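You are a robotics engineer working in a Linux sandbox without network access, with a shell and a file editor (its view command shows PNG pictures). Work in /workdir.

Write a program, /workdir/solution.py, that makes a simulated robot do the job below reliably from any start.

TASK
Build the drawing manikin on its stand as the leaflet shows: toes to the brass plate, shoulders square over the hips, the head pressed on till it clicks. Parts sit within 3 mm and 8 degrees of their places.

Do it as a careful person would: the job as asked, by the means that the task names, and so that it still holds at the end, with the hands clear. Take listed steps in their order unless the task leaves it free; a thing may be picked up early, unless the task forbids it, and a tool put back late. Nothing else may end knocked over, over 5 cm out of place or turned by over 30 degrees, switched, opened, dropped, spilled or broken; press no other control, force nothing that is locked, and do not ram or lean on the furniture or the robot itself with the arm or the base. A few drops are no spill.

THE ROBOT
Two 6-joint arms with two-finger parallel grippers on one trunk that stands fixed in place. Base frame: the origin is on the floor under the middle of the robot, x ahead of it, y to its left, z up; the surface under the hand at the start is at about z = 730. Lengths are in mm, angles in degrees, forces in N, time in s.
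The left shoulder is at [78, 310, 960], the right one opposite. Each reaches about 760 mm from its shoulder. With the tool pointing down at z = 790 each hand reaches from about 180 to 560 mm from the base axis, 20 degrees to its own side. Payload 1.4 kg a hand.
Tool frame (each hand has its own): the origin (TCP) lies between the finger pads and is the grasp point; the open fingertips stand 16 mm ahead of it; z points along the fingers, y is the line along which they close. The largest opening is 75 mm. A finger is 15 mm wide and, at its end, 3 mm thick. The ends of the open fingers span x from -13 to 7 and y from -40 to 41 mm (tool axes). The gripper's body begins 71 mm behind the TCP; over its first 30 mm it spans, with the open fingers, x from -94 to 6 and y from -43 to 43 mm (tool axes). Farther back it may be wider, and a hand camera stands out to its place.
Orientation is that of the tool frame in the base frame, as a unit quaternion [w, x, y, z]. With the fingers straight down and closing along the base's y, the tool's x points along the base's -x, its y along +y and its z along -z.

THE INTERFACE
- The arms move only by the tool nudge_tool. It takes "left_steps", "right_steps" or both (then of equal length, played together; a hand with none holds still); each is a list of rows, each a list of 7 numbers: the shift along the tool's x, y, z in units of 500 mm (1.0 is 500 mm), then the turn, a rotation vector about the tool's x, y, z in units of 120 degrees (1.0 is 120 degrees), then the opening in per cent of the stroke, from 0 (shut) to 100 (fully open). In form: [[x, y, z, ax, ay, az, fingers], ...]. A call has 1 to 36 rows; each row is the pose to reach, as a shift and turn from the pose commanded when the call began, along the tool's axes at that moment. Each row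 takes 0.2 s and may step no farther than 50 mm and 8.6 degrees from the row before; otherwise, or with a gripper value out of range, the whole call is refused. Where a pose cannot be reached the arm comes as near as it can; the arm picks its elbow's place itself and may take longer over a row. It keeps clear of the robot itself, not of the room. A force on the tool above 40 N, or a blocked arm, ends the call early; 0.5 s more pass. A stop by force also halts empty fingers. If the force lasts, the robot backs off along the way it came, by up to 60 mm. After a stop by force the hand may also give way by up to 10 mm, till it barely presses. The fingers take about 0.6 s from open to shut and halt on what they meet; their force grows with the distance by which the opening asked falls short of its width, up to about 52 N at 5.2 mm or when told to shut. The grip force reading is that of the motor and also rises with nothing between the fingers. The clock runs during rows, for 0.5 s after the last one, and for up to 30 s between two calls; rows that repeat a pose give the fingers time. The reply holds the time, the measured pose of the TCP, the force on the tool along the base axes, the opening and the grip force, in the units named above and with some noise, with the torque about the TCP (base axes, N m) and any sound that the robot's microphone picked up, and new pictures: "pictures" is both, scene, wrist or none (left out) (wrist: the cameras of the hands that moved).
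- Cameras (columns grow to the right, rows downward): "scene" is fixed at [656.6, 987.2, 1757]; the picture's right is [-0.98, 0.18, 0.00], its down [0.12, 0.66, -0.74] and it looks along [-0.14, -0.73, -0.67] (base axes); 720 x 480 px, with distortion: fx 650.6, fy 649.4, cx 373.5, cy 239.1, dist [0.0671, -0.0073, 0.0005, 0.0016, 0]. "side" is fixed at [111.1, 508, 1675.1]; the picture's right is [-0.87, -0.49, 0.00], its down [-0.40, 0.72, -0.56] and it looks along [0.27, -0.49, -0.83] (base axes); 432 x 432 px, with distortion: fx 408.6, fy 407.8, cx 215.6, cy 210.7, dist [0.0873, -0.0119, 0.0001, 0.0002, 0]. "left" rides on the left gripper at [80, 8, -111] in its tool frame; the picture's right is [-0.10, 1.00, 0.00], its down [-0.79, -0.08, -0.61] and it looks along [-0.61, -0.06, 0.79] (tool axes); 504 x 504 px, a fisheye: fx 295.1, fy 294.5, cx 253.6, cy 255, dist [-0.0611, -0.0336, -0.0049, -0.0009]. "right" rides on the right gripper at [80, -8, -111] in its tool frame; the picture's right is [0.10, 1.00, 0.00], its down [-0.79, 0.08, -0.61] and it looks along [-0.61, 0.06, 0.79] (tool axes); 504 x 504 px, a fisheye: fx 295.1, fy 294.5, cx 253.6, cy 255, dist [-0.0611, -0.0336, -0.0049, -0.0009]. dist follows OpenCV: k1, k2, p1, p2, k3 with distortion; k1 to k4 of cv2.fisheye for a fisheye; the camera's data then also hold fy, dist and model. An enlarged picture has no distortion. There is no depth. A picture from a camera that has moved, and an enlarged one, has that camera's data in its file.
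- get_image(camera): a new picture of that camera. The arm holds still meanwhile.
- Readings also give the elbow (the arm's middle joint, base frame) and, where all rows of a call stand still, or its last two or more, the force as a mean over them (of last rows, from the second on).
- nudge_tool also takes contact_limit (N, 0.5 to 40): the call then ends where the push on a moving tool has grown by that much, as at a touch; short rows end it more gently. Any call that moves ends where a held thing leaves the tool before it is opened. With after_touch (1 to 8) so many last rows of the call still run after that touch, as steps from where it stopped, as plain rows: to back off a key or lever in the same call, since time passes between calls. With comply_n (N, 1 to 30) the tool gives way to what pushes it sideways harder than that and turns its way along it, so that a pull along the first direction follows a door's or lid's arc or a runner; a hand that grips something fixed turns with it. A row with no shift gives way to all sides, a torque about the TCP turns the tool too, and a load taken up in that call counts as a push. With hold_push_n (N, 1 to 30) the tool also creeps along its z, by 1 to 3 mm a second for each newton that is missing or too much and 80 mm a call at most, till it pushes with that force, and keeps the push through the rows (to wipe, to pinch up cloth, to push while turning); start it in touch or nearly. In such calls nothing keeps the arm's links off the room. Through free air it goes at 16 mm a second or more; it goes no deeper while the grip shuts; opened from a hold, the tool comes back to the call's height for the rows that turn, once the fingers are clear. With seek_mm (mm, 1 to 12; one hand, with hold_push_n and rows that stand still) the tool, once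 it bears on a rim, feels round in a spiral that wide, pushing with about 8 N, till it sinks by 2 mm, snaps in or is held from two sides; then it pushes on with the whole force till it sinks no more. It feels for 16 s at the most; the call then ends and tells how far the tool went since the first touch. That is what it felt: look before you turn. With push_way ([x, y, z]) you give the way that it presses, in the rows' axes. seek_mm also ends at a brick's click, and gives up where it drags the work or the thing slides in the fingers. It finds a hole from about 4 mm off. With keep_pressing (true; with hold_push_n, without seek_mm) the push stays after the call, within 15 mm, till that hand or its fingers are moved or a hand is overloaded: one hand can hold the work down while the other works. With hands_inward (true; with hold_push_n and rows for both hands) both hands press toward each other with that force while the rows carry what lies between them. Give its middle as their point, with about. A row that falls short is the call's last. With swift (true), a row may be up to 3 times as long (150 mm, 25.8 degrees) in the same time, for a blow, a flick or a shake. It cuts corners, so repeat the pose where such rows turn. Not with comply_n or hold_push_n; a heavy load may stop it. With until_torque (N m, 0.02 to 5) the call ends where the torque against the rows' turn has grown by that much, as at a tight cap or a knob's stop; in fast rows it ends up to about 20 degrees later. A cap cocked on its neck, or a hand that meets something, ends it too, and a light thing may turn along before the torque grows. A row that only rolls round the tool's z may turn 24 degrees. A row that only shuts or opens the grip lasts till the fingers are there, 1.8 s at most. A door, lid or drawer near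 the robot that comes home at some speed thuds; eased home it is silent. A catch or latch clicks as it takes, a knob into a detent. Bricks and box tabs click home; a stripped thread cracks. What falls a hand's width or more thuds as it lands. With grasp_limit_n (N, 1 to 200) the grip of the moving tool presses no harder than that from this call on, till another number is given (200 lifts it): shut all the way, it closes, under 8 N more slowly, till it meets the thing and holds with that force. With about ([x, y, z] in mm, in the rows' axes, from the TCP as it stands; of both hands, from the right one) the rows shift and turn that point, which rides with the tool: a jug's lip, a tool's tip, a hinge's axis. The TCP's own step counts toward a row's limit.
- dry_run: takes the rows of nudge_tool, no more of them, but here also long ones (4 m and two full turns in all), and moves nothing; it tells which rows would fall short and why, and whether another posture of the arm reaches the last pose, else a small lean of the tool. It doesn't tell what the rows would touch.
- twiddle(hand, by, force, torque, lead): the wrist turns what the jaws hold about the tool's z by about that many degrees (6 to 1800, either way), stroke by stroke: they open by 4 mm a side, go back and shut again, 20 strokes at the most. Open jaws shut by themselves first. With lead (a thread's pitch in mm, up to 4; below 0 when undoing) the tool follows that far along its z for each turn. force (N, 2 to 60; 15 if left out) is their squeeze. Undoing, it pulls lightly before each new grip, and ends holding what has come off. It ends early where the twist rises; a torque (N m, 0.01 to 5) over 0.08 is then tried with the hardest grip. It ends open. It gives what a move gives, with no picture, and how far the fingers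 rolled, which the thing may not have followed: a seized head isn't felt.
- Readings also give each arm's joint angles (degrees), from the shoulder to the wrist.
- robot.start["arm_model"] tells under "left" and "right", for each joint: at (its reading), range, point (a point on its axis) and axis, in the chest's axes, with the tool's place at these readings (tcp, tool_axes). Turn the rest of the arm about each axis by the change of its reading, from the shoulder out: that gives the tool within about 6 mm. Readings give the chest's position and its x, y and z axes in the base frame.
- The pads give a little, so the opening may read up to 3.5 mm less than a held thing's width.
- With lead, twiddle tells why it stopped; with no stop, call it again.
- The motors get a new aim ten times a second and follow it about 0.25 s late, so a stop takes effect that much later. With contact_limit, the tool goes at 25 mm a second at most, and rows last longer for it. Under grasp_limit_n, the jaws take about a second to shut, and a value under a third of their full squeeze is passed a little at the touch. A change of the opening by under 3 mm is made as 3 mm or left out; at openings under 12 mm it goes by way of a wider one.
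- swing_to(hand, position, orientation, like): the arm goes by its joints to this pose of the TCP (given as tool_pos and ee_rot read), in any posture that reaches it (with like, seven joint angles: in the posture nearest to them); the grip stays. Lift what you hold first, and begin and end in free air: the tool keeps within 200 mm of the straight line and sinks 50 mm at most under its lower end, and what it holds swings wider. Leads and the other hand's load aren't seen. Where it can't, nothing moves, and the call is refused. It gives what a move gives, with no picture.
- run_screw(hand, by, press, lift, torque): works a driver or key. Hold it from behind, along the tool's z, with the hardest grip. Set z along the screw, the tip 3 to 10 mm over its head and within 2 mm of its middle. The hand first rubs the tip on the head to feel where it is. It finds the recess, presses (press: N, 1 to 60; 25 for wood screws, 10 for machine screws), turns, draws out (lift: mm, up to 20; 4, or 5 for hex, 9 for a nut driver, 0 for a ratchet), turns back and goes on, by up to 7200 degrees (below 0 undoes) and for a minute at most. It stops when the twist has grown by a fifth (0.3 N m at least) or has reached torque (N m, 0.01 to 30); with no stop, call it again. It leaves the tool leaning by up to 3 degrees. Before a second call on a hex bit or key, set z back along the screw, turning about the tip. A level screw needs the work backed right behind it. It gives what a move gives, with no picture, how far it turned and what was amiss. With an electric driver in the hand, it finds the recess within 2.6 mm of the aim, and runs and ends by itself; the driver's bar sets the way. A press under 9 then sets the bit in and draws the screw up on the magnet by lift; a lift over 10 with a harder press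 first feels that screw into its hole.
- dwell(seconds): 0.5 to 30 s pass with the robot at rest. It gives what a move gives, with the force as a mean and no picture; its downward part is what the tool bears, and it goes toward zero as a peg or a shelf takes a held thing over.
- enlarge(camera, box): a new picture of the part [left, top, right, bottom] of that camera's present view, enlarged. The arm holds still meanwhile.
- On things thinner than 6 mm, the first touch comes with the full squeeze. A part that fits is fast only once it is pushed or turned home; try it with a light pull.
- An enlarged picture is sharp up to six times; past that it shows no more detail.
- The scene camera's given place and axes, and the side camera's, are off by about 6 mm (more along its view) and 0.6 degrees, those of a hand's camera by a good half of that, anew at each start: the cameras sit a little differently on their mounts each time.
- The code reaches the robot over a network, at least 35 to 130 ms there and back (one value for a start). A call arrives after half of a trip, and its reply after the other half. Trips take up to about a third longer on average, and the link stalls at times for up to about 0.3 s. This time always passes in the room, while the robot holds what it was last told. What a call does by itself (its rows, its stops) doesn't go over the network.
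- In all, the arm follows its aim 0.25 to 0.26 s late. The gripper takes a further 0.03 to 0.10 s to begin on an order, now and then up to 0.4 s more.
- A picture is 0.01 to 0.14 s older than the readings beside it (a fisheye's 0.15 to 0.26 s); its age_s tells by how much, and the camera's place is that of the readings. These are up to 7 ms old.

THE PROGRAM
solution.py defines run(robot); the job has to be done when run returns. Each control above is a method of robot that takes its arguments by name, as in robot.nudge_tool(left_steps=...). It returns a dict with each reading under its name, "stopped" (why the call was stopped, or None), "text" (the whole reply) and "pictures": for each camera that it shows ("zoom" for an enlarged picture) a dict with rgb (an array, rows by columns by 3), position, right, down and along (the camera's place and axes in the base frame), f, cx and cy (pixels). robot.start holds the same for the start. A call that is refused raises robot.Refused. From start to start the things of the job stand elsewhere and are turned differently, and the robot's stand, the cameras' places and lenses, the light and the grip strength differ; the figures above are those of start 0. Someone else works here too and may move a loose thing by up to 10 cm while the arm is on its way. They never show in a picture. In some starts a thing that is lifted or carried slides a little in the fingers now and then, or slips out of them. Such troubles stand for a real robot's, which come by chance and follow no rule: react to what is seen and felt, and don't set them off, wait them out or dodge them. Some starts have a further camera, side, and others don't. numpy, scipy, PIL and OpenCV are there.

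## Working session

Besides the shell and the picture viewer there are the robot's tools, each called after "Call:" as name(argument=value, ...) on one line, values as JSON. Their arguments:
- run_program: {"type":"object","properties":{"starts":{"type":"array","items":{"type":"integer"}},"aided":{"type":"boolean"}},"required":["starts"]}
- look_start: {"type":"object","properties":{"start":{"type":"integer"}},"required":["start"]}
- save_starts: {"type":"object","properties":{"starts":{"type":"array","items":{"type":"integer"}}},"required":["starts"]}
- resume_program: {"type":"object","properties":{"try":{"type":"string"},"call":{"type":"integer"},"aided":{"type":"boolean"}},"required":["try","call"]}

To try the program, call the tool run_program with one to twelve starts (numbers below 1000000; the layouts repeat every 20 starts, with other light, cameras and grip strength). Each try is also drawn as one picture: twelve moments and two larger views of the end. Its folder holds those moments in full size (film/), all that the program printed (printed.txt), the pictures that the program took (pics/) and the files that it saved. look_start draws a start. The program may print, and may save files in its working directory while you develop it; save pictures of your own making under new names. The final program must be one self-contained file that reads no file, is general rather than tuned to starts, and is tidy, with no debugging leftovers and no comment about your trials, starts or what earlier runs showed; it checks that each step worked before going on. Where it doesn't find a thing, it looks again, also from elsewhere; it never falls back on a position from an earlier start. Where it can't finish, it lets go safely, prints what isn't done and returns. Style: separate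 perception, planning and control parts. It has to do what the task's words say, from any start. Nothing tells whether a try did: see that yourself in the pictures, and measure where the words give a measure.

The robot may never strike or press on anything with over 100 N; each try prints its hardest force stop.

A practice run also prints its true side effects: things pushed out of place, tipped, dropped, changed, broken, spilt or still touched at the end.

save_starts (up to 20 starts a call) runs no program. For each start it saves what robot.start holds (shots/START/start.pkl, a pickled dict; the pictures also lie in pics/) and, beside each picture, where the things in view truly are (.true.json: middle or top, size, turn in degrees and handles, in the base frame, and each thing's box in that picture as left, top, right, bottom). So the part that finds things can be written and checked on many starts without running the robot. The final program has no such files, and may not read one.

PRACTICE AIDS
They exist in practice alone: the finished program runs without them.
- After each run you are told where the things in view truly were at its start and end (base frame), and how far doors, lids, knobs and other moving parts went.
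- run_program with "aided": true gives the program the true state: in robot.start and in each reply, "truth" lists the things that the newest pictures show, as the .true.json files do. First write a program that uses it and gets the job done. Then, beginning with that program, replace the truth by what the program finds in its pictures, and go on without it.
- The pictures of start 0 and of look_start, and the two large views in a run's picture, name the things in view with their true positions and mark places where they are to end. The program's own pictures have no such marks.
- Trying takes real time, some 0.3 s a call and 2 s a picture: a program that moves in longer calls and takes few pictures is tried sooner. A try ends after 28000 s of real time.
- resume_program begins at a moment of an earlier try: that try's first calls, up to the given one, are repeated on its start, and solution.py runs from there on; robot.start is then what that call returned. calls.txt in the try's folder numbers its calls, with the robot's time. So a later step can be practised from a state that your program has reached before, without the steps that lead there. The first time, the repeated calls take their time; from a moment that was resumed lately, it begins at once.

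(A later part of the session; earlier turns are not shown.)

```bash
cd /workdir; for s in 7 11 18; do echo "=== $s"; awk '/===== left forearm/{f=1} f' runs/020_start$s/log.txt | grep -v '^      fit' | grep -v '^$' | head -42 | sed -E 's/ +/ /g; s/c=[0-9]+ //' | cut -c1-210; done | head -100
```

```text
=== 7
 fill t=4268.6 ===== left forearm real 3200 cpu 127 None
 creep t=4353.6 [-0.11 -0.18 -0.05]
 take_hold t=4357.6 left width 19.4 21 38.9
 pick t=4360.0 (0, 50) off [ 0.15 -0.41 -2.27] inhand [ 1. -0.05 -0.43 -0.76 2.29 0.62] m 0.92 ([457.0, 266.0, 805.0], -90.0, 1)
 fetch t=4360.0 c=1192
 bring t=4371.3 (1, 52) 0.2 [12. 14. 60. 50. 83. 34.] watch (60, 75)
 measure_at t=4372.1 right hand [-2.69 0.07 37.08 2.83 -1.96 2.18] gap 23.1 m 0.96 lean [ 2. 2.9 -1.3] own [-1.8 0.1 0.5 0.1 -1.4 1.6] ([518.0, 145.0, 1174.0], -88.0, 29)
 measure_at t=4375.2 right hand [ 1.69 2.51 20.79 0.1 -0.17 0.74] gap 6.8 m 0.98 lean [ 2.2 2.8 -1.3] own [-1.6 0.1 0.4 0.3 -1.2 2. ] ([523.0, 139.0, 1158.0], -90.0, 32)
 creep t=4535.8 [-0.56 -1.38 -0.33]
 measure_at t=4536.6 right hand [ 0.48 0.76 16.79 0.73 0.32 0.88] gap 2.8 m 0.97 lean [ 2.9 2.6 -1.3] own [-1. 0.4 0.3 0.8 -1.2 2.2] ([522.0, 136.0, 1156.0], -89.0, 31)
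 creep t=4564.3 [-0.26 -0.25 -0.23]
 measure_at t=4565.1 right hand [ 0.57 0.93 16.38 0.83 0.29 1.56] gap 2.4 m 0.97 lean [ 2.7 2.3 -1.3] own [-1.1 0.4 0.3 1. -1.4 2.8] ([522.0, 135.0, 1155.0], -89.0, 31)
 creep t=4598.8 [-0.15 -0.27 -0.31]
 measure_at t=4599.6 right hand [-0. -0.35 16.29 0.87 0.35 1.64] gap 2.3 m 0.97 lean [ 2.8 2.5 -1.4] own [-1.1 0.5 0.4 1. -1.3 3. ] ([521.0, 134.0, 1156.0], -89.0, 31)
 creep t=4660.3 [-0.6 -2.41 -4.77]
 measure_at t=4661.1 right hand [ 0.69 -0.59 16.3 1.01 0.31 1.91] gap 2.3 m 0.97 lean [ 3.1 2.9 -1.6] own [-1. 0.5 0.3 1.1 -1.4 3.1] ([522.0, 134.0, 1156.0], -89.0, 31)
 creep t=4702.1 [-0.64 -0.28 -2.05]
 measure_at t=4702.9 right hand [ 0.82 -0.39 18.05 1.07 0.48 1.76] gap 4.0 m 0.96 lean [ 2.8 2.5 -1.4] own [-1.2 0.5 0.4 1.2 -1.1 2.9] ([522.0, 135.0, 1158.0], -89.0, 31)
 creep t=4743.8 [-0.54 -0.94 -4.33]
 measure_at t=4744.6 right hand [ 0.69 -1.05 20.19 1.02 0.36 1.76] gap 6.2 m 0.97 lean [ 2.7 2.4 -1.4] own [-1.3 0.5 0.4 1.2 -1.1 3. ] ([522.0, 136.0, 1160.0], -89.0, 31)
 creep t=4818.6 [-0.24 -1.28 -2.55]
 measure_at t=4819.4 right hand [ 0.05 -0.61 18.37 1.03 0.56 2.07] gap 4.4 m 0.97 lean [ 2.9 2.4 -1.4] own [-1.1 0.5 0.3 1.2 -1. 3.2] ([521.0, 135.0, 1158.0], -88.0, 31)
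 measure_at t=4822.3 right hand [ 0.63 1.89 23.51 -0. -0.32 0.54] gap 9.5 m 0.98 lean [ 3. 2.1 -1.3] own [-1. 0.5 0.3 1.1 -1.1 3.3] ([522.0, 140.0, 1161.0], -90.0, 32)
 creep t=4889.7 [-0.47 -5.8 -8.1 ]
 measure_at t=4890.5 right hand [ 0.15 -0.73 25.25 0.24 -0.27 0.42] gap 11.2 m 0.99 lean [ 3.4 3.1 -1.7] own [-0.6 0.6 0.2 1.4 -1. 3.2] ([521.0, 139.0, 1163.0], -90.0, 32)
 measure_at t=4893.9 right hand [-0.4 0.69 19.06 -0.02 0.03 0.53] gap 5.1 m 0.95 lean [ 3. 2.3 -1.4] own [-1. 0.7 0.3 1.4 -1.3 3.7] ([521.0, 137.0, 1158.0], -90.0, 32)
 creep t=4973.8 [-0.3 -0.8 -0.89]
 measure_at t=4974.6 right hand [ 0.2 -0.35 16.86 0.09 0.22 1.34] gap 2.9 m 0.94 lean [ 3.1 2.4 -1.5] own [-1. 0.7 0.3 1.5 -1.4 4.5] ([521.0, 135.0, 1156.0], -90.0, 32)
 creep t=5015.5 [-0.2 -3.37 -5.15]
 measure_at t=5016.2 right hand [ 0.21 -0.71 17. 0.16 0.2 1.72] gap 3.0 m 0.94 lean [ 3.4 3. -1.7] own [-0.8 0.8 0.3 1.5 -1.4 4.8] ([521.0, 135.0, 1156.0], -89.0, 32)
 creep t=5064.8 [-0.13 -0.29 -0.14]
 measure_at t=5065.6 right hand [ 0.29 1.35 16.47 0.17 0.45 2.35] gap 2.5 m 0.95 lean [ 3.2 2.3 -1.5] own [-1. 0.8 0.3 1.6 -1.4 5.2] ([522.0, 136.0, 1155.0], -89.0, 32)
 measure_at t=5068.4 right hand [ 1.19 1.59 21.31 0.13 -0.49 0.03] gap 7.3 m 0.99 lean [ 3.3 2.3 -1.4] own [-0.9 0.8 0.3 1.5 -1.4 5.3] ([522.0, 139.0, 1159.0], -91.0, 32)
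 creep t=5155.6 [-0.11 -0.11 0.19]
 !engage Trouble the right hand does not go onto its pin
 !mount Trouble the right hand does not go onto its pin
 recover t=5163.2 c=1379
 bring t=5170.5 (-6, 51) 0.1 [10. 13. 63. 46. 75. 31.] watch (60, 75)
 measure_at t=5171.3 right hand [-4.61 -2.84 37.04 2.26 -0.35 0.85] gap 23.0 m 0.97 lean [ 2.4 2.2 -1.4] own [-0.4 0.1 0. 0.2 0.1 0.4] ([517.0, 143.0, 1175.0], -90.0, 30)
 measure_at t=5174.6 right hand [ 0.47 2.11 20.2 0.07 -0.48 0.44] gap 6.2 m 0.97 lean [ 2.6 2.1 -1.3] own [-0.3 0.1 0. 0.1 0.1 0.7] ([522.0, 139.0, 1158.0], -90.0, 32)
 creep t=5248.4 [-0.36 -1.45 -3.84]
 measure_at t=5249.2 right hand [ 0.15 -0.93 19.7 0.12 -0.16 0.45] gap 5.7 m 0.97 lean [ 2.8 2.1 -1.3] own [-0.2 0.1 0. 0.2 0.4 1. ] ([521.0, 136.0, 1159.0], -90.0, 32)
=== 11
 fill t=2701.0 ===== left forearm real 1885 cpu 140 None
 creep t=2719.8 [1.56 1.03 0.99]
 creep t=2740.5 [1.03 1.26 1.72]
 creep t=2748.0 [ 0.26 -0.44 0.36]
 take_hold t=2751.9 left width 19.4 21 38.2
 pick t=2754.3 (0, 50) off [ 2.49 -0.44 -0.22] inhand [-0.61 0.58 0.59 0.46 2.71 0.08] m 0.93 ([454.0, 266.0, 801.0], -90.0, 1)
 fetch t=2754.3 c=894
 bring t=2765.2 (1, 53) 0.1 [14. 10. 64. 45. 84. 30.] watch (60, 62)
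 measure_at t=2766.0 right hand [-0.9 -1. 35.28 3.1 -1.12 1.54] gap 21.3 m 0.95 lean [-0.1 2.5 -0.7] own [-1.6 0. 0.5 0.3 -1.5 2.1] ([517.0, 143.0, 1173.0], -86.0, 29)
 measure_at t=2769.0 right hand [ 0.3 0.49 19.14 -0.21 -0.3 1.07] gap 5.1 m 0.95 lean [-0.1 2.3 -0.6] own [-1.5 0. 0.4 0.1 -1.5 3.1] ([518.0, 137.0, 1158.0], -87.0, 32)
 creep t=2806.2 [ 0.11 0.15 -0.15]
 measure_at t=2807.1 right hand [ 0.01 -0.08 16.23 -0.32 0.15 1.67] gap 2.2 m 0.97 lean [-0.1 2. -0.7] own [-1.4 -0.1 0.4 -0.1 -1.4 3.7] ([518.0, 135.0, 1156.0], -87.0, 32)
 creep t=2883.2 [0.16 0.18 0.31]
 measure_at t=2884.0 right hand [-0.17 -0. 10.61 -0.61 1.02 1.85] gap -3.4 m 0.92 lean [ 0.1 1.9 -0.7] own [-1.3 -0.1 0.4 -0.2 -1.3 3.9] ([518.0, 132.0, 1151.0], -86.0, 32)
 engage t=2884.0 c=931
 measure_at t=2886.2 right hand [ 0.03 0.02 0.81 0.71 -0.91 0.21] gap -13.2 m 0.97 lean [ 1.7 0.9 -0. ] own [-1.5 -0.1 0.4 -0.3 -1.6 4.9] ([520.0, 125.0, 1144.0], -90.0, 30)
 lower t=2886.2 c=934
 measure_at t=2888.1 right hand [ 0.12 0.16 0.18 -0.78 0.05 0.38] gap -13.8 m 0.96 lean [ 0.9 2.7 -1.1] own [ 0.1 0.2 -0.2 -0.8 0. 0.4] ([520.0, 128.0, 1142.0], -89.0, 34)
 let_go t=2888.1 IDEAL right hand [('hips', [0.6, -0.4, -0.0, -0.4, 0.0, 1.3]), ('chest', [0.8, -0.2, 0.6, 0.1, 0.1, 1.0]), ('right h', [1.1, 3.1, 0.6, -3.6, 0.5, 1.3])]
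 mount t=2888.1 c=937
 fill t=2899.3 ===== right hand real 2014 cpu 145 None
 creep t=2963.8 [ 0.38 -1.22 -1.45]
 creep t=3004.2 [ 0.12 -0.01 -0.4 ]
 take_hold t=3008.2 right width 19.4 21 38.9
 pick t=3010.5 (0, 50) off [ 0.69 -0.41 -2.33] inhand [ 0.42 -0.37 0.25 -1.43 2.57 0.13] m 0.95 ([454.0, -224.0, 803.0], -90.0, 2)
 fetch t=3010.5 c=969
 bring t=3021.5 (0, 52) 0.6 [20. 16. 57. 48. 90. 38.] watch (-60, 63)
 measure_at t=3022.2 left hand [-2.13 2.51 35.33 -3.4 -2.07 -2.87] gap 21.3 m 0.95 lean [ 2.6 -3.6 -1.1] own [-1.3 -0.1 0.4 -0.2 -1.4 -2.8] ([518.0, -100.0, 1174.0], -91.0, 29)
 measure_at t=3025.3 left hand [ 1.63 -0.39 19.36 0.03 -0.7 -1.18] gap 5.4 m 0.96 lean [ 2.6 -3.5 -1.1] own [-1.4 -0. 0.4 0. -1.6 -4.1] ([523.0, -95.0, 1158.0], -88.0, 32)
 creep t=3065.9 [-1.29 2.21 -6.97]
 measure_at t=3066.7 left hand [ 1.13 2.54 22.95 0.54 -1.11 -1.05] gap 9.0 m 0.96 lean [ 2.9 -3.6 -1.3] own [-1.2 0.1 0.4 0.4 -1.7 -4.2] ([522.0, -95.0, 1162.0], -88.0, 33)
 creep t=3113.8 [-1.01 3.4 -8.28]
 measure_at t=3114.6 left hand [ 0.99 1.33 24.51 0.85 -1.24 -1.2 ] gap 10.5 m 0.98 lean [ 2.9 -3.2 -1.1] own [-1.1 0.3 0.4 0.6 -1.6 -4.4] ([522.0, -97.0, 1163.0], -88.0, 33)
 measure_at t=3117.1 left hand [ 2.22 -1.05 17.46 -0.12 0.27 -0.42] gap 3.5 m 0.97 lean [ 2.7 -3. -1.1] own [-1.2 0.3 0.4 0.8 -1.4 -4.6] ([524.0, -95.0, 1156.0], -87.0, 32)
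 creep t=3230.2 [-0.82 1.1 -4.97]
 measure_at t=3230.9 left hand [ 0.45 1.93 20.36 0.23 0.42 -0.54] gap 6.4 m 0.94 lean [ 2.8 -2.8 -1.1] own [-1.2 0.4 0.4 1.1 -1.1 -4.9] ([522.0, -94.0, 1160.0], -87.0, 33)
 creep t=3271.5 [-0.83 2.21 -6.72]
 measure_at t=3272.3 left hand [ 0.99 2.02 22.58 0.27 0.28 -0.78] gap 8.6 m 0.96 lean [ 1.8 -3.4 -1.2] own [-1.8 0.4 0.4 1.1 -1. -5.1] ([523.0, -95.0, 1162.0], -87.0, 33)
 creep t=3313.1 [-1.51 3.61 -8.55]
 measure_at t=3313.9 left hand [ 1.02 2.15 25.01 0.48 -0.04 -1.35] gap 11.0 m 1.0 lean [ 2.3 -3.5 -1.4] own [-1.5 0.5 0.3 1.2 -1.1 -5.6] ([522.0, -96.0, 1164.0], -87.0, 33)
 measure_at t=3316.6 left hand [ 0.63 0.84 21.15 -0.05 0.03 -0.69] gap 7.1 m 0.96 lean [ 2.2 -3.3 -1.3] own [-1.5 0.5 0.3 1.2 -0.9 -6.6] ([522.0, -95.0, 1160.0], -85.0, 32)
 creep t=3357.1 [-0.47 2.24 -5.53]
=== 18
 fill t=3124.6 ===== left forearm real 2098 cpu 116 None
 creep t=3208.4 [-0.12 -0.18 -0.29]
 take_hold t=3212.7 left width 19.2 21 37.0
 pick t=3215.1 (0, 50) off [ 0.79 -0.26 -3.81] inhand [ 1.56 0.29 -0.9 0.02 3.21 0.47] m 0.87 ([455.0, 266.0, 804.0], -90.0, 0)
 fetch t=3215.1 c=976
 bring t=3226.0 (0, 53) 0.2 [13. 13. 61. 48. 84. 32.] watch (60, 63)
 measure_at t=3226.7 right hand [-3.53 -3.07 35.97 3.02 -3.18 2.15] gap 22.0 m 0.98 lean [ 3.3 3.5 -1.8] own [-1.8 0.1 0.6 0.1 -2.1 1.7] ([518.0, 142.0, 1174.0], -89.0, 29)
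 measure_at t=3229.8 right hand [ 2.05 1.7 20.39 -0.05 -0.12 0.8 ] gap 6.4 m 0.97 lean [ 3.2 2.9 -1.7] own [-1.8 0.1 0.6 0.1 -2.3 2.2] ([524.0, 139.0, 1158.0], -91.0, 32)
 creep t=3283.5 [-0.97 -3.83 -6.42]
 measure_at t=3284.3 right hand [ 0.6 -1.13 23.13 -0.06 -0.19 0.81] gap 9.1 m 0.98 lean [ 3.6 3.2 -1.9] own [-1.7 0.1 0.6 0.2 -2.2 2.4] ([523.0, 138.0, 1162.0], -91.0, 32)
 creep t=3324.8 [-1. -4.56 -8.32]
 measure_at t=3325.6 right hand [ 0.73 -0.1 25.22 0.01 -0.49 1.16] gap 11.2 m 0.99 lean [ 3.7 2.8 -1.8] own [-1.6 0.2 0.5 0.2 -2.3 2.5] ([523.0, 140.0, 1163.0], -91.0, 32)
 measure_at t=3328.0 right hand [ 0.27 -0.69 20.54 -0.11 0.37 -0.3 ] gap 6.5 m 0.98 lean [ 3.8 2.9 -1.9] own [-1.5 0.1 0.5 0.1 -2.1 2.4] ([523.0, 137.0, 1160.0], -93.0, 32)
```

```bash
cd /workdir && wc -l src/*.py && cat src/a_geom.py src/b_model.py
```

```text
   94 src/a_geom.py
  210 src/b_model.py
  213 src/c_vision.py
  286 src/d_belief.py
  129 src/e_world.py
  290 src/f_plan.py
  133 src/g_arm.py
  307 src/h_job.py
 1662 total
import itertools

import cv2
import numpy as np
from scipy.spatial import cKDTree
from scipy.spatial.transform import Rotation

# ======================================================================================
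# Geometry. Frames are 4x4 matrices, or stacks of them; lengths in mm, angles in degrees.
# ======================================================================================

RAD = np.pi / 180
X, Y, Z = np.eye(3)
inv = np.linalg.inv


def frame(at=(0, 0, 0), turn=(0, 0, 0)):
    """The frame with this origin and rotation vector."""
    at, turn = np.broadcast_arrays(np.asarray(at, float), np.asarray(turn, float))
    T = np.zeros(at.shape[:-1] + (4, 4))
    T[..., :3, :3] = Rotation.from_rotvec(turn.reshape(-1, 3) * RAD).as_matrix().reshape(at.shape + (3,))
    T[..., :3, 3] = at
    T[..., 3, 3] = 1
    return T


def turned(axis, angle):
    return frame(turn=np.multiply.outer(angle, axis))


def moved(axis, length):
    return frame(np.multiply.outer(length, axis))


def twist(T):
    """Shift and rotation vector of a frame."""
    turn = Rotation.from_matrix(T[..., :3, :3].reshape(-1, 3, 3)).as_rotvec(degrees=True)
    return np.concatenate([T[..., :3, 3], turn.reshape(T.shape[:-2] + (3,))], -1)


def apply(T, points):
    return np.asarray(points, float) @ T[:3, :3].T + T[:3, 3]


def origin(T):
    return T[..., :3, 3]


def norm(v):
    return np.linalg.norm(v, axis=-1)


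def unit(v):
    return v / np.maximum(norm(v), 1e-9)[..., None]


def ramp(x, low, high):
    """0 at low, 1 at high."""
    return np.clip((x - low) / (high - low), 0, 1)


def adjoint(T):
    """Carries a small motion given in frame T into the frame that T is given in."""
    R = T[:3, :3]
    A = np.zeros((6, 6))
    A[:3, :3] = A[3:, 3:] = R
    A[:3, 3:] = np.cross(origin(T), R.T).T * RAD
    return A


def difference(T, goal):
    """Shift and turn, along the base axes, from a frame to a goal."""
    return np.concatenate([origin(goal) - origin(T), twist(goal @ inv(T))[..., 3:]], -1)


def between(T, goal, shares):
    steps = np.multiply.outer(shares, difference(T, goal))
    out = frame(turn=steps[..., 3:]) @ T
    out[..., :3, 3] = origin(T) + steps[..., :3]
    return out


def heading(T):
    return np.arctan2(T[..., 1, 0], T[..., 0, 0]) / RAD


def tilt(T):
    return np.arccos(np.clip(T[..., 2, 2], -1, 1)) / RAD


def wrap(angle, period=360):
    return (angle + period / 2) % period - period / 2


# ======================================================================================
# Models: the shapes of the manikin's parts and of the gripper, and the arm's kinematics.
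# ======================================================================================

WOOD, STEEL, WALNUT, BRASS, DARK = range(5)


class Shape:
    """A solid made of lofts, each a stack of closed rings of one material."""

    def __init__(self, *lofts, spacing=3.5):
        points, edges, sides, normals, centres, materials, skin = [], [], [], [], [], [], []
        self.cells = []
        first_point = first_face = 0
        for rings, material in lofts:
            count, around = rings.shape[:2]
            ends = [np.broadcast_to(ring.mean(0), (1, around, 3)) for ring in (rings[0], rings[-1])]
            capped = np.concatenate([ends[0], rings, ends[1]])
            a, d = capped[:-1], capped[1:]
            b, c = np.roll(a, -1, 1), np.roll(d, -1, 1)
            normal = unit(np.cross(c - a, d - b)).reshape(-1, 3)
            centre = ((a + b + c + d) / 4).reshape(-1, 3)
            point = np.arange(count * around).reshape(count, around)
            face = np.arange((count + 1) * around).reshape(count + 1, around)
            edge = np.c_[np.r_[point.ravel(), point[:-1].ravel()],
                         np.r_[np.roll(point, -1, 1).ravel(), point[1:].ravel()]]
            side = np.c_[np.r_[face[:-1].ravel(), np.roll(face[1:-1], 1, 1).ravel()],
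                         np.r_[face[1:].ravel(), face[1:-1].ravel()]]
            convex = ((centre[side[:, 1]] - centre[side[:, 0]])
                      * (normal[side[:, 1]] - normal[side[:, 0]])).sum(1) > -1e-9
            points.append(rings.reshape(-1, 3))
            edges.append(edge[convex] + first_point)
            sides.append(side[convex] + first_face)
            normals.append(normal)
            centres.append(centre)
            materials.append(np.full(convex.sum(), material))
            skin.append(capped)
            self.cells += [(first_point + i * around, first_point + (i + 2) * around, material)
                           for i in range(count - 1)]
            first_point += point.size
            first_face += face.size
        self.points, self.edges, self.sides, self.normals, self.centres, self.materials = map(
            np.concatenate, (points, edges, sides, normals, centres, materials))
        self.middle = (self.points.max(0) + self.points.min(0)) / 2
        self.skin = np.concatenate([covering(rings, spacing) for rings in skin])


def covering(rings, spacing):
    """Points about evenly spread over a loft."""
    def filled(rows):
        longest = norm(np.diff(rows, axis=0)).max(1)
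        return np.concatenate([np.linspace(a, b, int(length / spacing * 2) + 1, endpoint=False)
                               for a, b, length in zip(rows, rows[1:], longest)])

    rings = filled(rings).swapaxes(0, 1)
    points = filled(np.r_[rings, rings[:1]]).reshape(-1, 3)
    return points[np.unique(np.round(points / spacing), axis=0, return_index=True)[1]]


def loft(profile, material=WOOD, square=2.0, at=np.eye(4), around=28):
    """Rings from rows (z, radius) or (z, half depth, half width); square is the superellipse's power."""
    profile = np.asarray(profile, float)
    angle = (np.arange(around) + 0.5) * 2 * np.pi / around
    x, y = (np.sign(f) * np.abs(f) ** (2 / np.reshape(square, (-1, 1))) for f in (np.cos(angle), np.sin(angle)))
    rings = np.stack([profile[:, 1:2] * x, profile[:, -1:] * y, profile[:, :1] * np.ones(around)], -1)
    return apply(at, rings), material


def ball(centre, radius, low, high, at=np.eye(4)):
    """The slice of a sphere between two heights."""
    angle = np.linspace(*np.arcsin(np.clip((np.array([low, high]) - centre) / radius, -0.995, 0.995)), 8)
    return loft(np.c_[centre + radius * np.sin(angle), radius * np.cos(angle)], at=at)


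def pin(seat, length=14):
    return loft([(0, 3), (length - 1.2, 3), (length, 1.8)], STEEL, at=seat, around=16)


def block(sections, material=DARK):
    """Rectangular rings from rows (z, least x, most x, least y, most y)."""
    return np.array([[(x0, y0, z), (x1, y0, z), (x1, y1, z), (x0, y1, z)]
                     for z, x0, x1, y0, y1 in sections], float), material


class Kind:
    """A kind of part. Its origin is the mouth of its socket, z runs up the socket and x to its back.

    seats: where the next parts' origins come to lie. pin: how far the pins stand out from them.
    period: the turn about z after which it looks the same (0 if round).
    grips: rows (height, how far beyond the TCP its axis lies, width, yaws of the hand or None for any).
    """

    def __init__(self, name, lofts, seats=(), pin_length=14, period=0, grips=()):
        self.name, self.seats, self.pin, self.period, self.grips = name, seats, pin_length, period, grips
        self.shape = Shape(*lofts, *(pin(seat, pin_length) for seat in seats if pin_length))


SHOULDERS = [frame((0, side * 39, 52), (-side * 30, 0, 0)) for side in (1, -1)]
STAND = Kind("stand", [loft([(6, 60), (17.5, 60), (22, 55)], WALNUT, around=64),
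                       block([(z, -49, -37, -20, 20) for z in (22, 22.6)], BRASS)],
             seats=[frame((0, side * 18, 22)) for side in (1, -1)], period=360)
SHIN = Kind("shin", [loft([(0, 9), (15.8, 8.9), (22, 7.1), (34.8, 8.2), (57.8, 11.05), (70, 9.65)]),
                     ball(78, 10, 70, 86),
                     loft([(6.2, 3, 6), (7, 4.75, 7.75), (8.7, 5.5, 8.5), (29.4, 5.5, 8.5), (31.1, 4.75, 7.75),
                           (31.9, 3, 6)], square=5, at=frame((0, 0, 5.5), (0, -90, 0)))],
            seats=[moved(Z, 86)], period=360, grips=[(58, 2, 22, None), (58, 8, 22, None)])
THIGH = Kind("thigh", [loft([(0, 9.4), (30, 12.3), (51.6, 13.4), (62, 11.3)]), ball(68.85, 11.6, 62, 78)],
             seats=[moved(Z, 78)], grips=[(49, 2, 27, None), (49, 8, 27, None)])
HIPS = Kind("hips", [loft([(0, 16.75, 27.9), (3, 18.95, 31.3), (14.1, 19, 31.2), (29.9, 16.5, 27.2), (36, 14.1, 23.1)],
                          square=2.6, around=40)],
            seats=[moved(Z, 36)], pin_length=34, period=180,
            grips=[(17, 4, 63, (0, 180)), (17, 4, 38, (90, -90))])
WAIST = Kind("waist", [loft([(0, 13.1), (4.4, 15.2), (9, 15.9), (13.6, 15.2), (18, 13.1)])],
             seats=[moved(Z, 18)], pin_length=0, grips=[(13, 8, 32, None)])
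CHEST = Kind("chest", [loft([(0, 15, 23.7), (26.5, 19.35, 30.05), (47.7, 20.45, 31.9), (58.9, 18, 27.9),
                             (63.9, 11.1, 16.8)], square=2.6, around=40),
                       loft([(63.9, 7.3), (72, 7.3)]),
                       *(ball(0, 11, -11, 8, at=shoulder) for shoulder in SHOULDERS)],
             seats=[shoulder @ moved(Z, 8) for shoulder in SHOULDERS] + [moved(Z, 72)], period=180,
             grips=[(85.5, 7, 6, None)])
HEAD = Kind("head", [loft([(0, 6.9), (4, 10.4), (16.2, 14.45), (29.5, 16), (36.7, 13.6), (41.4, 9.2), (44, 2.9)])],
            grips=[(30, 6, 32, None)])
UPPER_ARM = Kind("upper arm", [loft([(0, 8.55), (16.8, 9.7), (42.3, 8.05)]), ball(49, 7.9, 42.3, 55)],
                 seats=[moved(Z, 55)], grips=[(32, 4, 19, None)])
FOREARM = Kind("forearm", [loft([(0, 7.66), (14, 8.28), (42, 5.94)])],
               seats=[moved(Z, 42)], grips=[(29, 4, 15, None)])
HAND = Kind("hand", [loft([(0, 6.09), (4.8, 7), (15.85, 6.7)]),
                     loft([(13.85, 2.75, 6.31), (22.2, 5.12, 10.42), (34.16, 5, 10.1), (44, 3.17, 5.61)])],
            period=180, grips=[(33, 4, 10, (90, -90)), (33, 4, 21, (0, 180))])
PARTS = [SHIN, THIGH, HIPS, WAIST, CHEST, HEAD, UPPER_ARM, FOREARM, HAND]

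# The gripper, in the tool's frame. Rows of the finger: z, least x, most x, thickness.
FINGER_ROWS = [(-66, -91.5, 6, 24), (-50, -63.1, 5.9, 23.5), (-35, -43.4, 5.3, 17.9), (-20, -32.3, 6, 10.7),
               (-6, -23.4, 5.5, 6.6), (6, -14.7, 6.2, 4.3), (13, -8.1, 6.8, 2.5), (15.7, -5.7, 4, 2.4)]
FINGERS = {side: Shape(block([(z, x0, x1, *sorted((side * 0.4, side * thick))) for z, x0, x1, thick in FINGER_ROWS]),
                       spacing=5) for side in (1, -1)}
PALM = Shape(block([(z, -94, 6, -45, 45) for z in (-92, -64)]),
             loft([(-160, 31), (-92, 31)], DARK, at=moved(X, -44), around=12),
             block([(z, -14, 66, -9, 9) for z in (-117, -105)]),
             block([(z, 66, 96, -22, 22) for z in (-127, -97)]), spacing=10)
STROKE, EMPTY = 75.0, 1.5  # the fingers' widest opening, and that under which they hold nothing


class Linkage:
    """The six joints of one arm. Every method also takes stacks of joint angles or frames."""

    MOVING = [0, 1, 3, 4, 5, 6]

    def __init__(self, start, side):
        model = start["arm_model"][side]
        chest = frame(start["chest position"])
        chest[:3, :3] = Rotation.from_matrix(np.transpose(start["chest axes"])).as_matrix()
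        self.zero, limits, points, axes = (np.array(model[key], float)[self.MOVING]
                                           for key in ("at", "range", "point", "axis"))
        self.low, self.high = limits.T
        self.points, self.axes = apply(chest, points), unit(axes @ chest[:3, :3].T)
        self.screws = np.zeros((6, 4, 4))
        self.screws[:, :3, :3] = np.cross(np.eye(3), self.axes[:, None])
        self.screws[:, :3, 3] = np.cross(self.points, self.axes)
        tool = frame(model["tcp"])
        tool[:3, :3] = Rotation.from_matrix(np.transpose(model["tool_axes"])).as_matrix()
        self.tool = chest @ tool

    def chain(self, joints):
        """The tool's frame, and a point on and the direction of each joint's axis."""
        T = np.broadcast_to(np.eye(4), joints.shape[:-1] + (4, 4))
        points, axes = [], []
        for i, screw in enumerate(self.screws):
            points.append(T[..., :3, :3] @ self.points[i] + origin(T))
            axes.append(T[..., :3, :3] @ self.axes[i])
            angle = (joints[..., i] - self.zero[i])[..., None, None] * RAD
            T = T @ (np.eye(4) + np.sin(angle) * screw + (1 - np.cos(angle)) * (screw @ screw))
        return T @ self.tool, np.stack(points, -2), np.stack(axes, -2)

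    def pose(self, joints):
        return self.chain(joints)[0]

    def jacobian(self, joints, point=(0, 0, 0)):
        """How a point of the tool shifts and turns, along the base axes, per degree of each joint."""
        T, points, axes = self.chain(joints)
        arm = origin(T @ frame(point))[..., None, :] - points
        return np.concatenate([np.cross(axes, arm) * RAD, axes], -1).swapaxes(-1, -2)

    def load(self, joints):
        """Roughly the torque (N m) that the arm's own weight puts on each joint."""
        T, points, axes = self.chain(joints)
        masses = np.array([0, 0.45, 0.5, 0.4, 0.35, 0.7])
        centres = points.copy()
        centres[..., 1:3, :] = (points[..., 1:3, :] + points[..., 2:4, :]) / 2
        centres[..., 5, :] = origin(T @ frame((-44, 0, -100)))
        carried = np.triu(np.ones((6, 6))) * masses
        moments = carried @ centres - carried.sum(1)[:, None] * points
        return (np.cross(moments, -9.81e-3 * Z) * axes).sum(-1)

    def solve(self, goal, seed, rounds=25):
        """Joint angles that bring the tool to the goal, and by how much they miss it."""
        joints = np.array(np.broadcast_to(seed, goal.shape[:-2] + (6,)))
        weight = np.array([1, 1, 1, 4, 4, 4])
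        for _ in range(rounds):
            error = difference(self.pose(joints), goal) * weight
            if np.abs(error).max() < 2e-3:
                break
            J = self.jacobian(joints) * weight[:, None]
            Jt = J.swapaxes(-1, -2)
            step = np.linalg.solve(Jt @ J + 0.02 * np.eye(6), Jt @ error[..., None])[..., 0]
            step /= np.maximum(np.abs(step).max(-1, keepdims=True) / 20, 1)
            joints = np.clip(joints + step, self.low, self.high)
        return joints, norm(error)
```

```bash
cd /workdir && cat src/g_arm.py
```

```text
# ======================================================================================
# Control 1: moving one arm, whose joints are soft and stick.
# ======================================================================================


class Arm:
    """A joint slips only once its command leads it by some way; under a lesser pull it creeps."""

    CREEP_PULL = np.array([0.33, 1.1, 0.55, 0.8, 0.5, 0.5])
    CREEP_RATE = np.array([0.023, 0.0072, 0.021, 0.005, 0.002, 0.006])  # per second
    LOAD_SHARE = np.array([0, 0.9, 0.6, 0.3, 0, 0])  # of the friction at the usual load
    USUAL_LOAD = np.array([1, 7, 4.7, 0.85, 1, 1])  # N m
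    STIFFNESS = np.array([1.4, 1.4, 1.4, 0.17, 0.17, 0.17])  # N m per degree

    def __init__(self, robot, world, hand):
        self.robot, self.world, self.hand = robot, world, hand
        self.lead = np.array([[0.5, 1.3, 1.05, 1.45, 1.0, 0.85], [-0.5, -1.85, -1.45, -1.5, -1.0, -0.85]])
        self.fingers = 100.0
        self.reply = robot.start

    def take(self, reply):
        self.reply = reply
        for hand in self.world.hands:
            hand.take(reply)

    def send(self, commands, **options):
        """Plays joint commands, one a row, as steps of the tool."""
        hand = self.hand
        rows, last = [], hand.command
        for command in commands:
            gap = difference(*hand.linkage.pose(np.array([last, command])))
            rows += list(np.linspace(last, command, int(max(norm(gap[:3]) / 45, norm(gap[3:]) / 7.5)) + 2)[1:])
            last = command
        for first in range(0, len(rows), 36):
            chunk = np.array(rows[first:first + 36])
            steps = twist(inv(hand.linkage.pose(hand.command)) @ hand.linkage.pose(chunk)) / ([500] * 3 + [120] * 3)
            steps = [[*map(float, step), self.fingers] for step in steps]
            reply = self.robot.nudge_tool(**{hand.side + "_steps": steps}, pictures="none", **options)
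            if reply["stopped"]:
                self.regain(reply)
                raise Trouble(f"the {hand.side} arm was stopped: {reply['stopped']}")
            hand.command = chunk[-1]
            self.take(reply)
        return self.reply

    def regain(self, reply):
        """After a stop the command is unknown; a move to where the hand is makes it known again."""
        side = self.hand.side
        self.hand.command = self.hand.read(reply)
        self.take(self.robot.swing_to(hand=side, position=reply[side + "_tool_pos"],
                                      orientation=reply[side + "_ee_rot"], like=reply[side + "_joint angles"]))

    def steady(self):
        """Takes the pull off the joints, but for enough to keep the first one's backlash taken up."""
        pull = np.eye(6)[0] * np.copysign(0.2, self.hand.pull[0])
        for _ in range(3):
            self.send([self.hand.command_for(self.hand.joints, pull)])
            if abs(self.hand.pull[0]) > self.hand.TAUT:
                break

    def follow(self, postures, spacing=26):
        """Goes through the postures, each joint's command leading it by what its friction takes."""
        hand = self.hand
        commands, way, last = [], np.zeros(6), hand.joints
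        for posture in postures:
            if np.abs(posture - last).max() > 0.02:
                change = posture - last
                way = np.sign(change) * (np.abs(change) > 0.15)
                for joints in joint_line(hand, last, posture, spacing)[1:]:
                    friction = 1 + self.LOAD_SHARE * (np.abs(hand.linkage.load(joints)) / self.USUAL_LOAD - 1)
                    commands.append(hand.command_for(joints, np.select([way > 0, way < 0], self.lead) * friction))
                last = posture
        if commands:
            self.send(commands + commands[-1:] * 2 + [hand.command_for(last, np.eye(6)[0] * 0.25 * way[0])])
            short = np.clip(last - hand.joints, -0.6, 0.6) * (np.abs(change) > 1)
            self.lead += 0.15 * short * np.array([way > 0, way < 0])

    def travel(self, joints):
        self.follow(plan_route(self.world, self.hand, joints))

    def slide(self, goal, spacing=12):
        """A straight move of the tool, as far as the arm reaches; it ends some two millimetres off."""
        tool = self.hand.tool.pose
        count = int(norm(origin(goal) - origin(tool)) / 20) + 1
        joints, miss = self.hand.solve(between(tool, goal, np.arange(1, count + 1) / count), self.hand.joints)
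        self.follow(joints[np.maximum.accumulate(miss) < 3], spacing)

    def creep(self, point, goal, axis=Z, across=0.2, along=0.6):
        """Brings a point of the tool to a goal, slowly: across the axis sooner than along it.

        It gives up when a joint slips or when the point comes no nearer.
        """
        hand = self.hand
        distances = [np.inf] * 6
        while True:
            at = apply(hand.tool.pose, point)
            height = (goal - at) @ axis
            aside = goal - at - height * axis
            distances.append(2 * norm(aside) + abs(height))
            if (norm(aside) < across and abs(height) < along) or min(distances[-6:]) > min(distances[:-6]) - 0.25:
                break
            straight = ramp(hand.joints[2], 85, 55)
            limit = self.CREEP_PULL * [1, 1, 1 - 0.25 * straight, 1, 1, 1]
            J = hand.linkage.jacobian(hand.true_joints(hand.joints), point)[:3]
            seconds = np.linalg.pinv(J * limit * self.CREEP_RATE) @ (aside + np.clip(height, -1, 1) * axis)
            duration = max(np.abs(seconds).max(), 3.5)
            pull = limit * seconds / duration - np.eye(6)[2] * (0.1 + 0.2 * straight)
            self.send([hand.command_for(hand.joints, pull)] * int(min(duration - 1.5, 6) / 0.2))
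            if norm(apply(hand.tool.pose, point) - at) > 2:
                break
        self.steady()

    def press(self, tool, point, force):
        """Pulls at the joints so that a point of the tool, posed so, bears with this force on what it touches."""
        hand = self.hand
        joints = hand.solve(tool, hand.joints)[0]
        torque = force @ hand.linkage.jacobian(hand.true_joints(joints), point)[:3] / RAD / 1000
        command = hand.command_for(joints, torque / self.STIFFNESS)
        return self.send(list(np.linspace(hand.command, command, 4)[1:]) + [command] * 2)

    def grip(self, width, **options):
        self.fingers = float(np.clip(width / STROKE * 100, 0, 100))
        return self.send([self.hand.command] * 4, **options)

    def picture(self, points=None, margin=10):
        """A view from this hand's camera: all of it, or enlarged around some points."""
        side = self.hand.side
        if points is None:
            return self.hand.view(self.robot.get_image(camera=side)["pictures"][side])
        reply = self.robot.enlarge(camera=side, box=self.hand.frame_around(points, margin))
        return self.hand.view(reply["pictures"]["zoom"])
```

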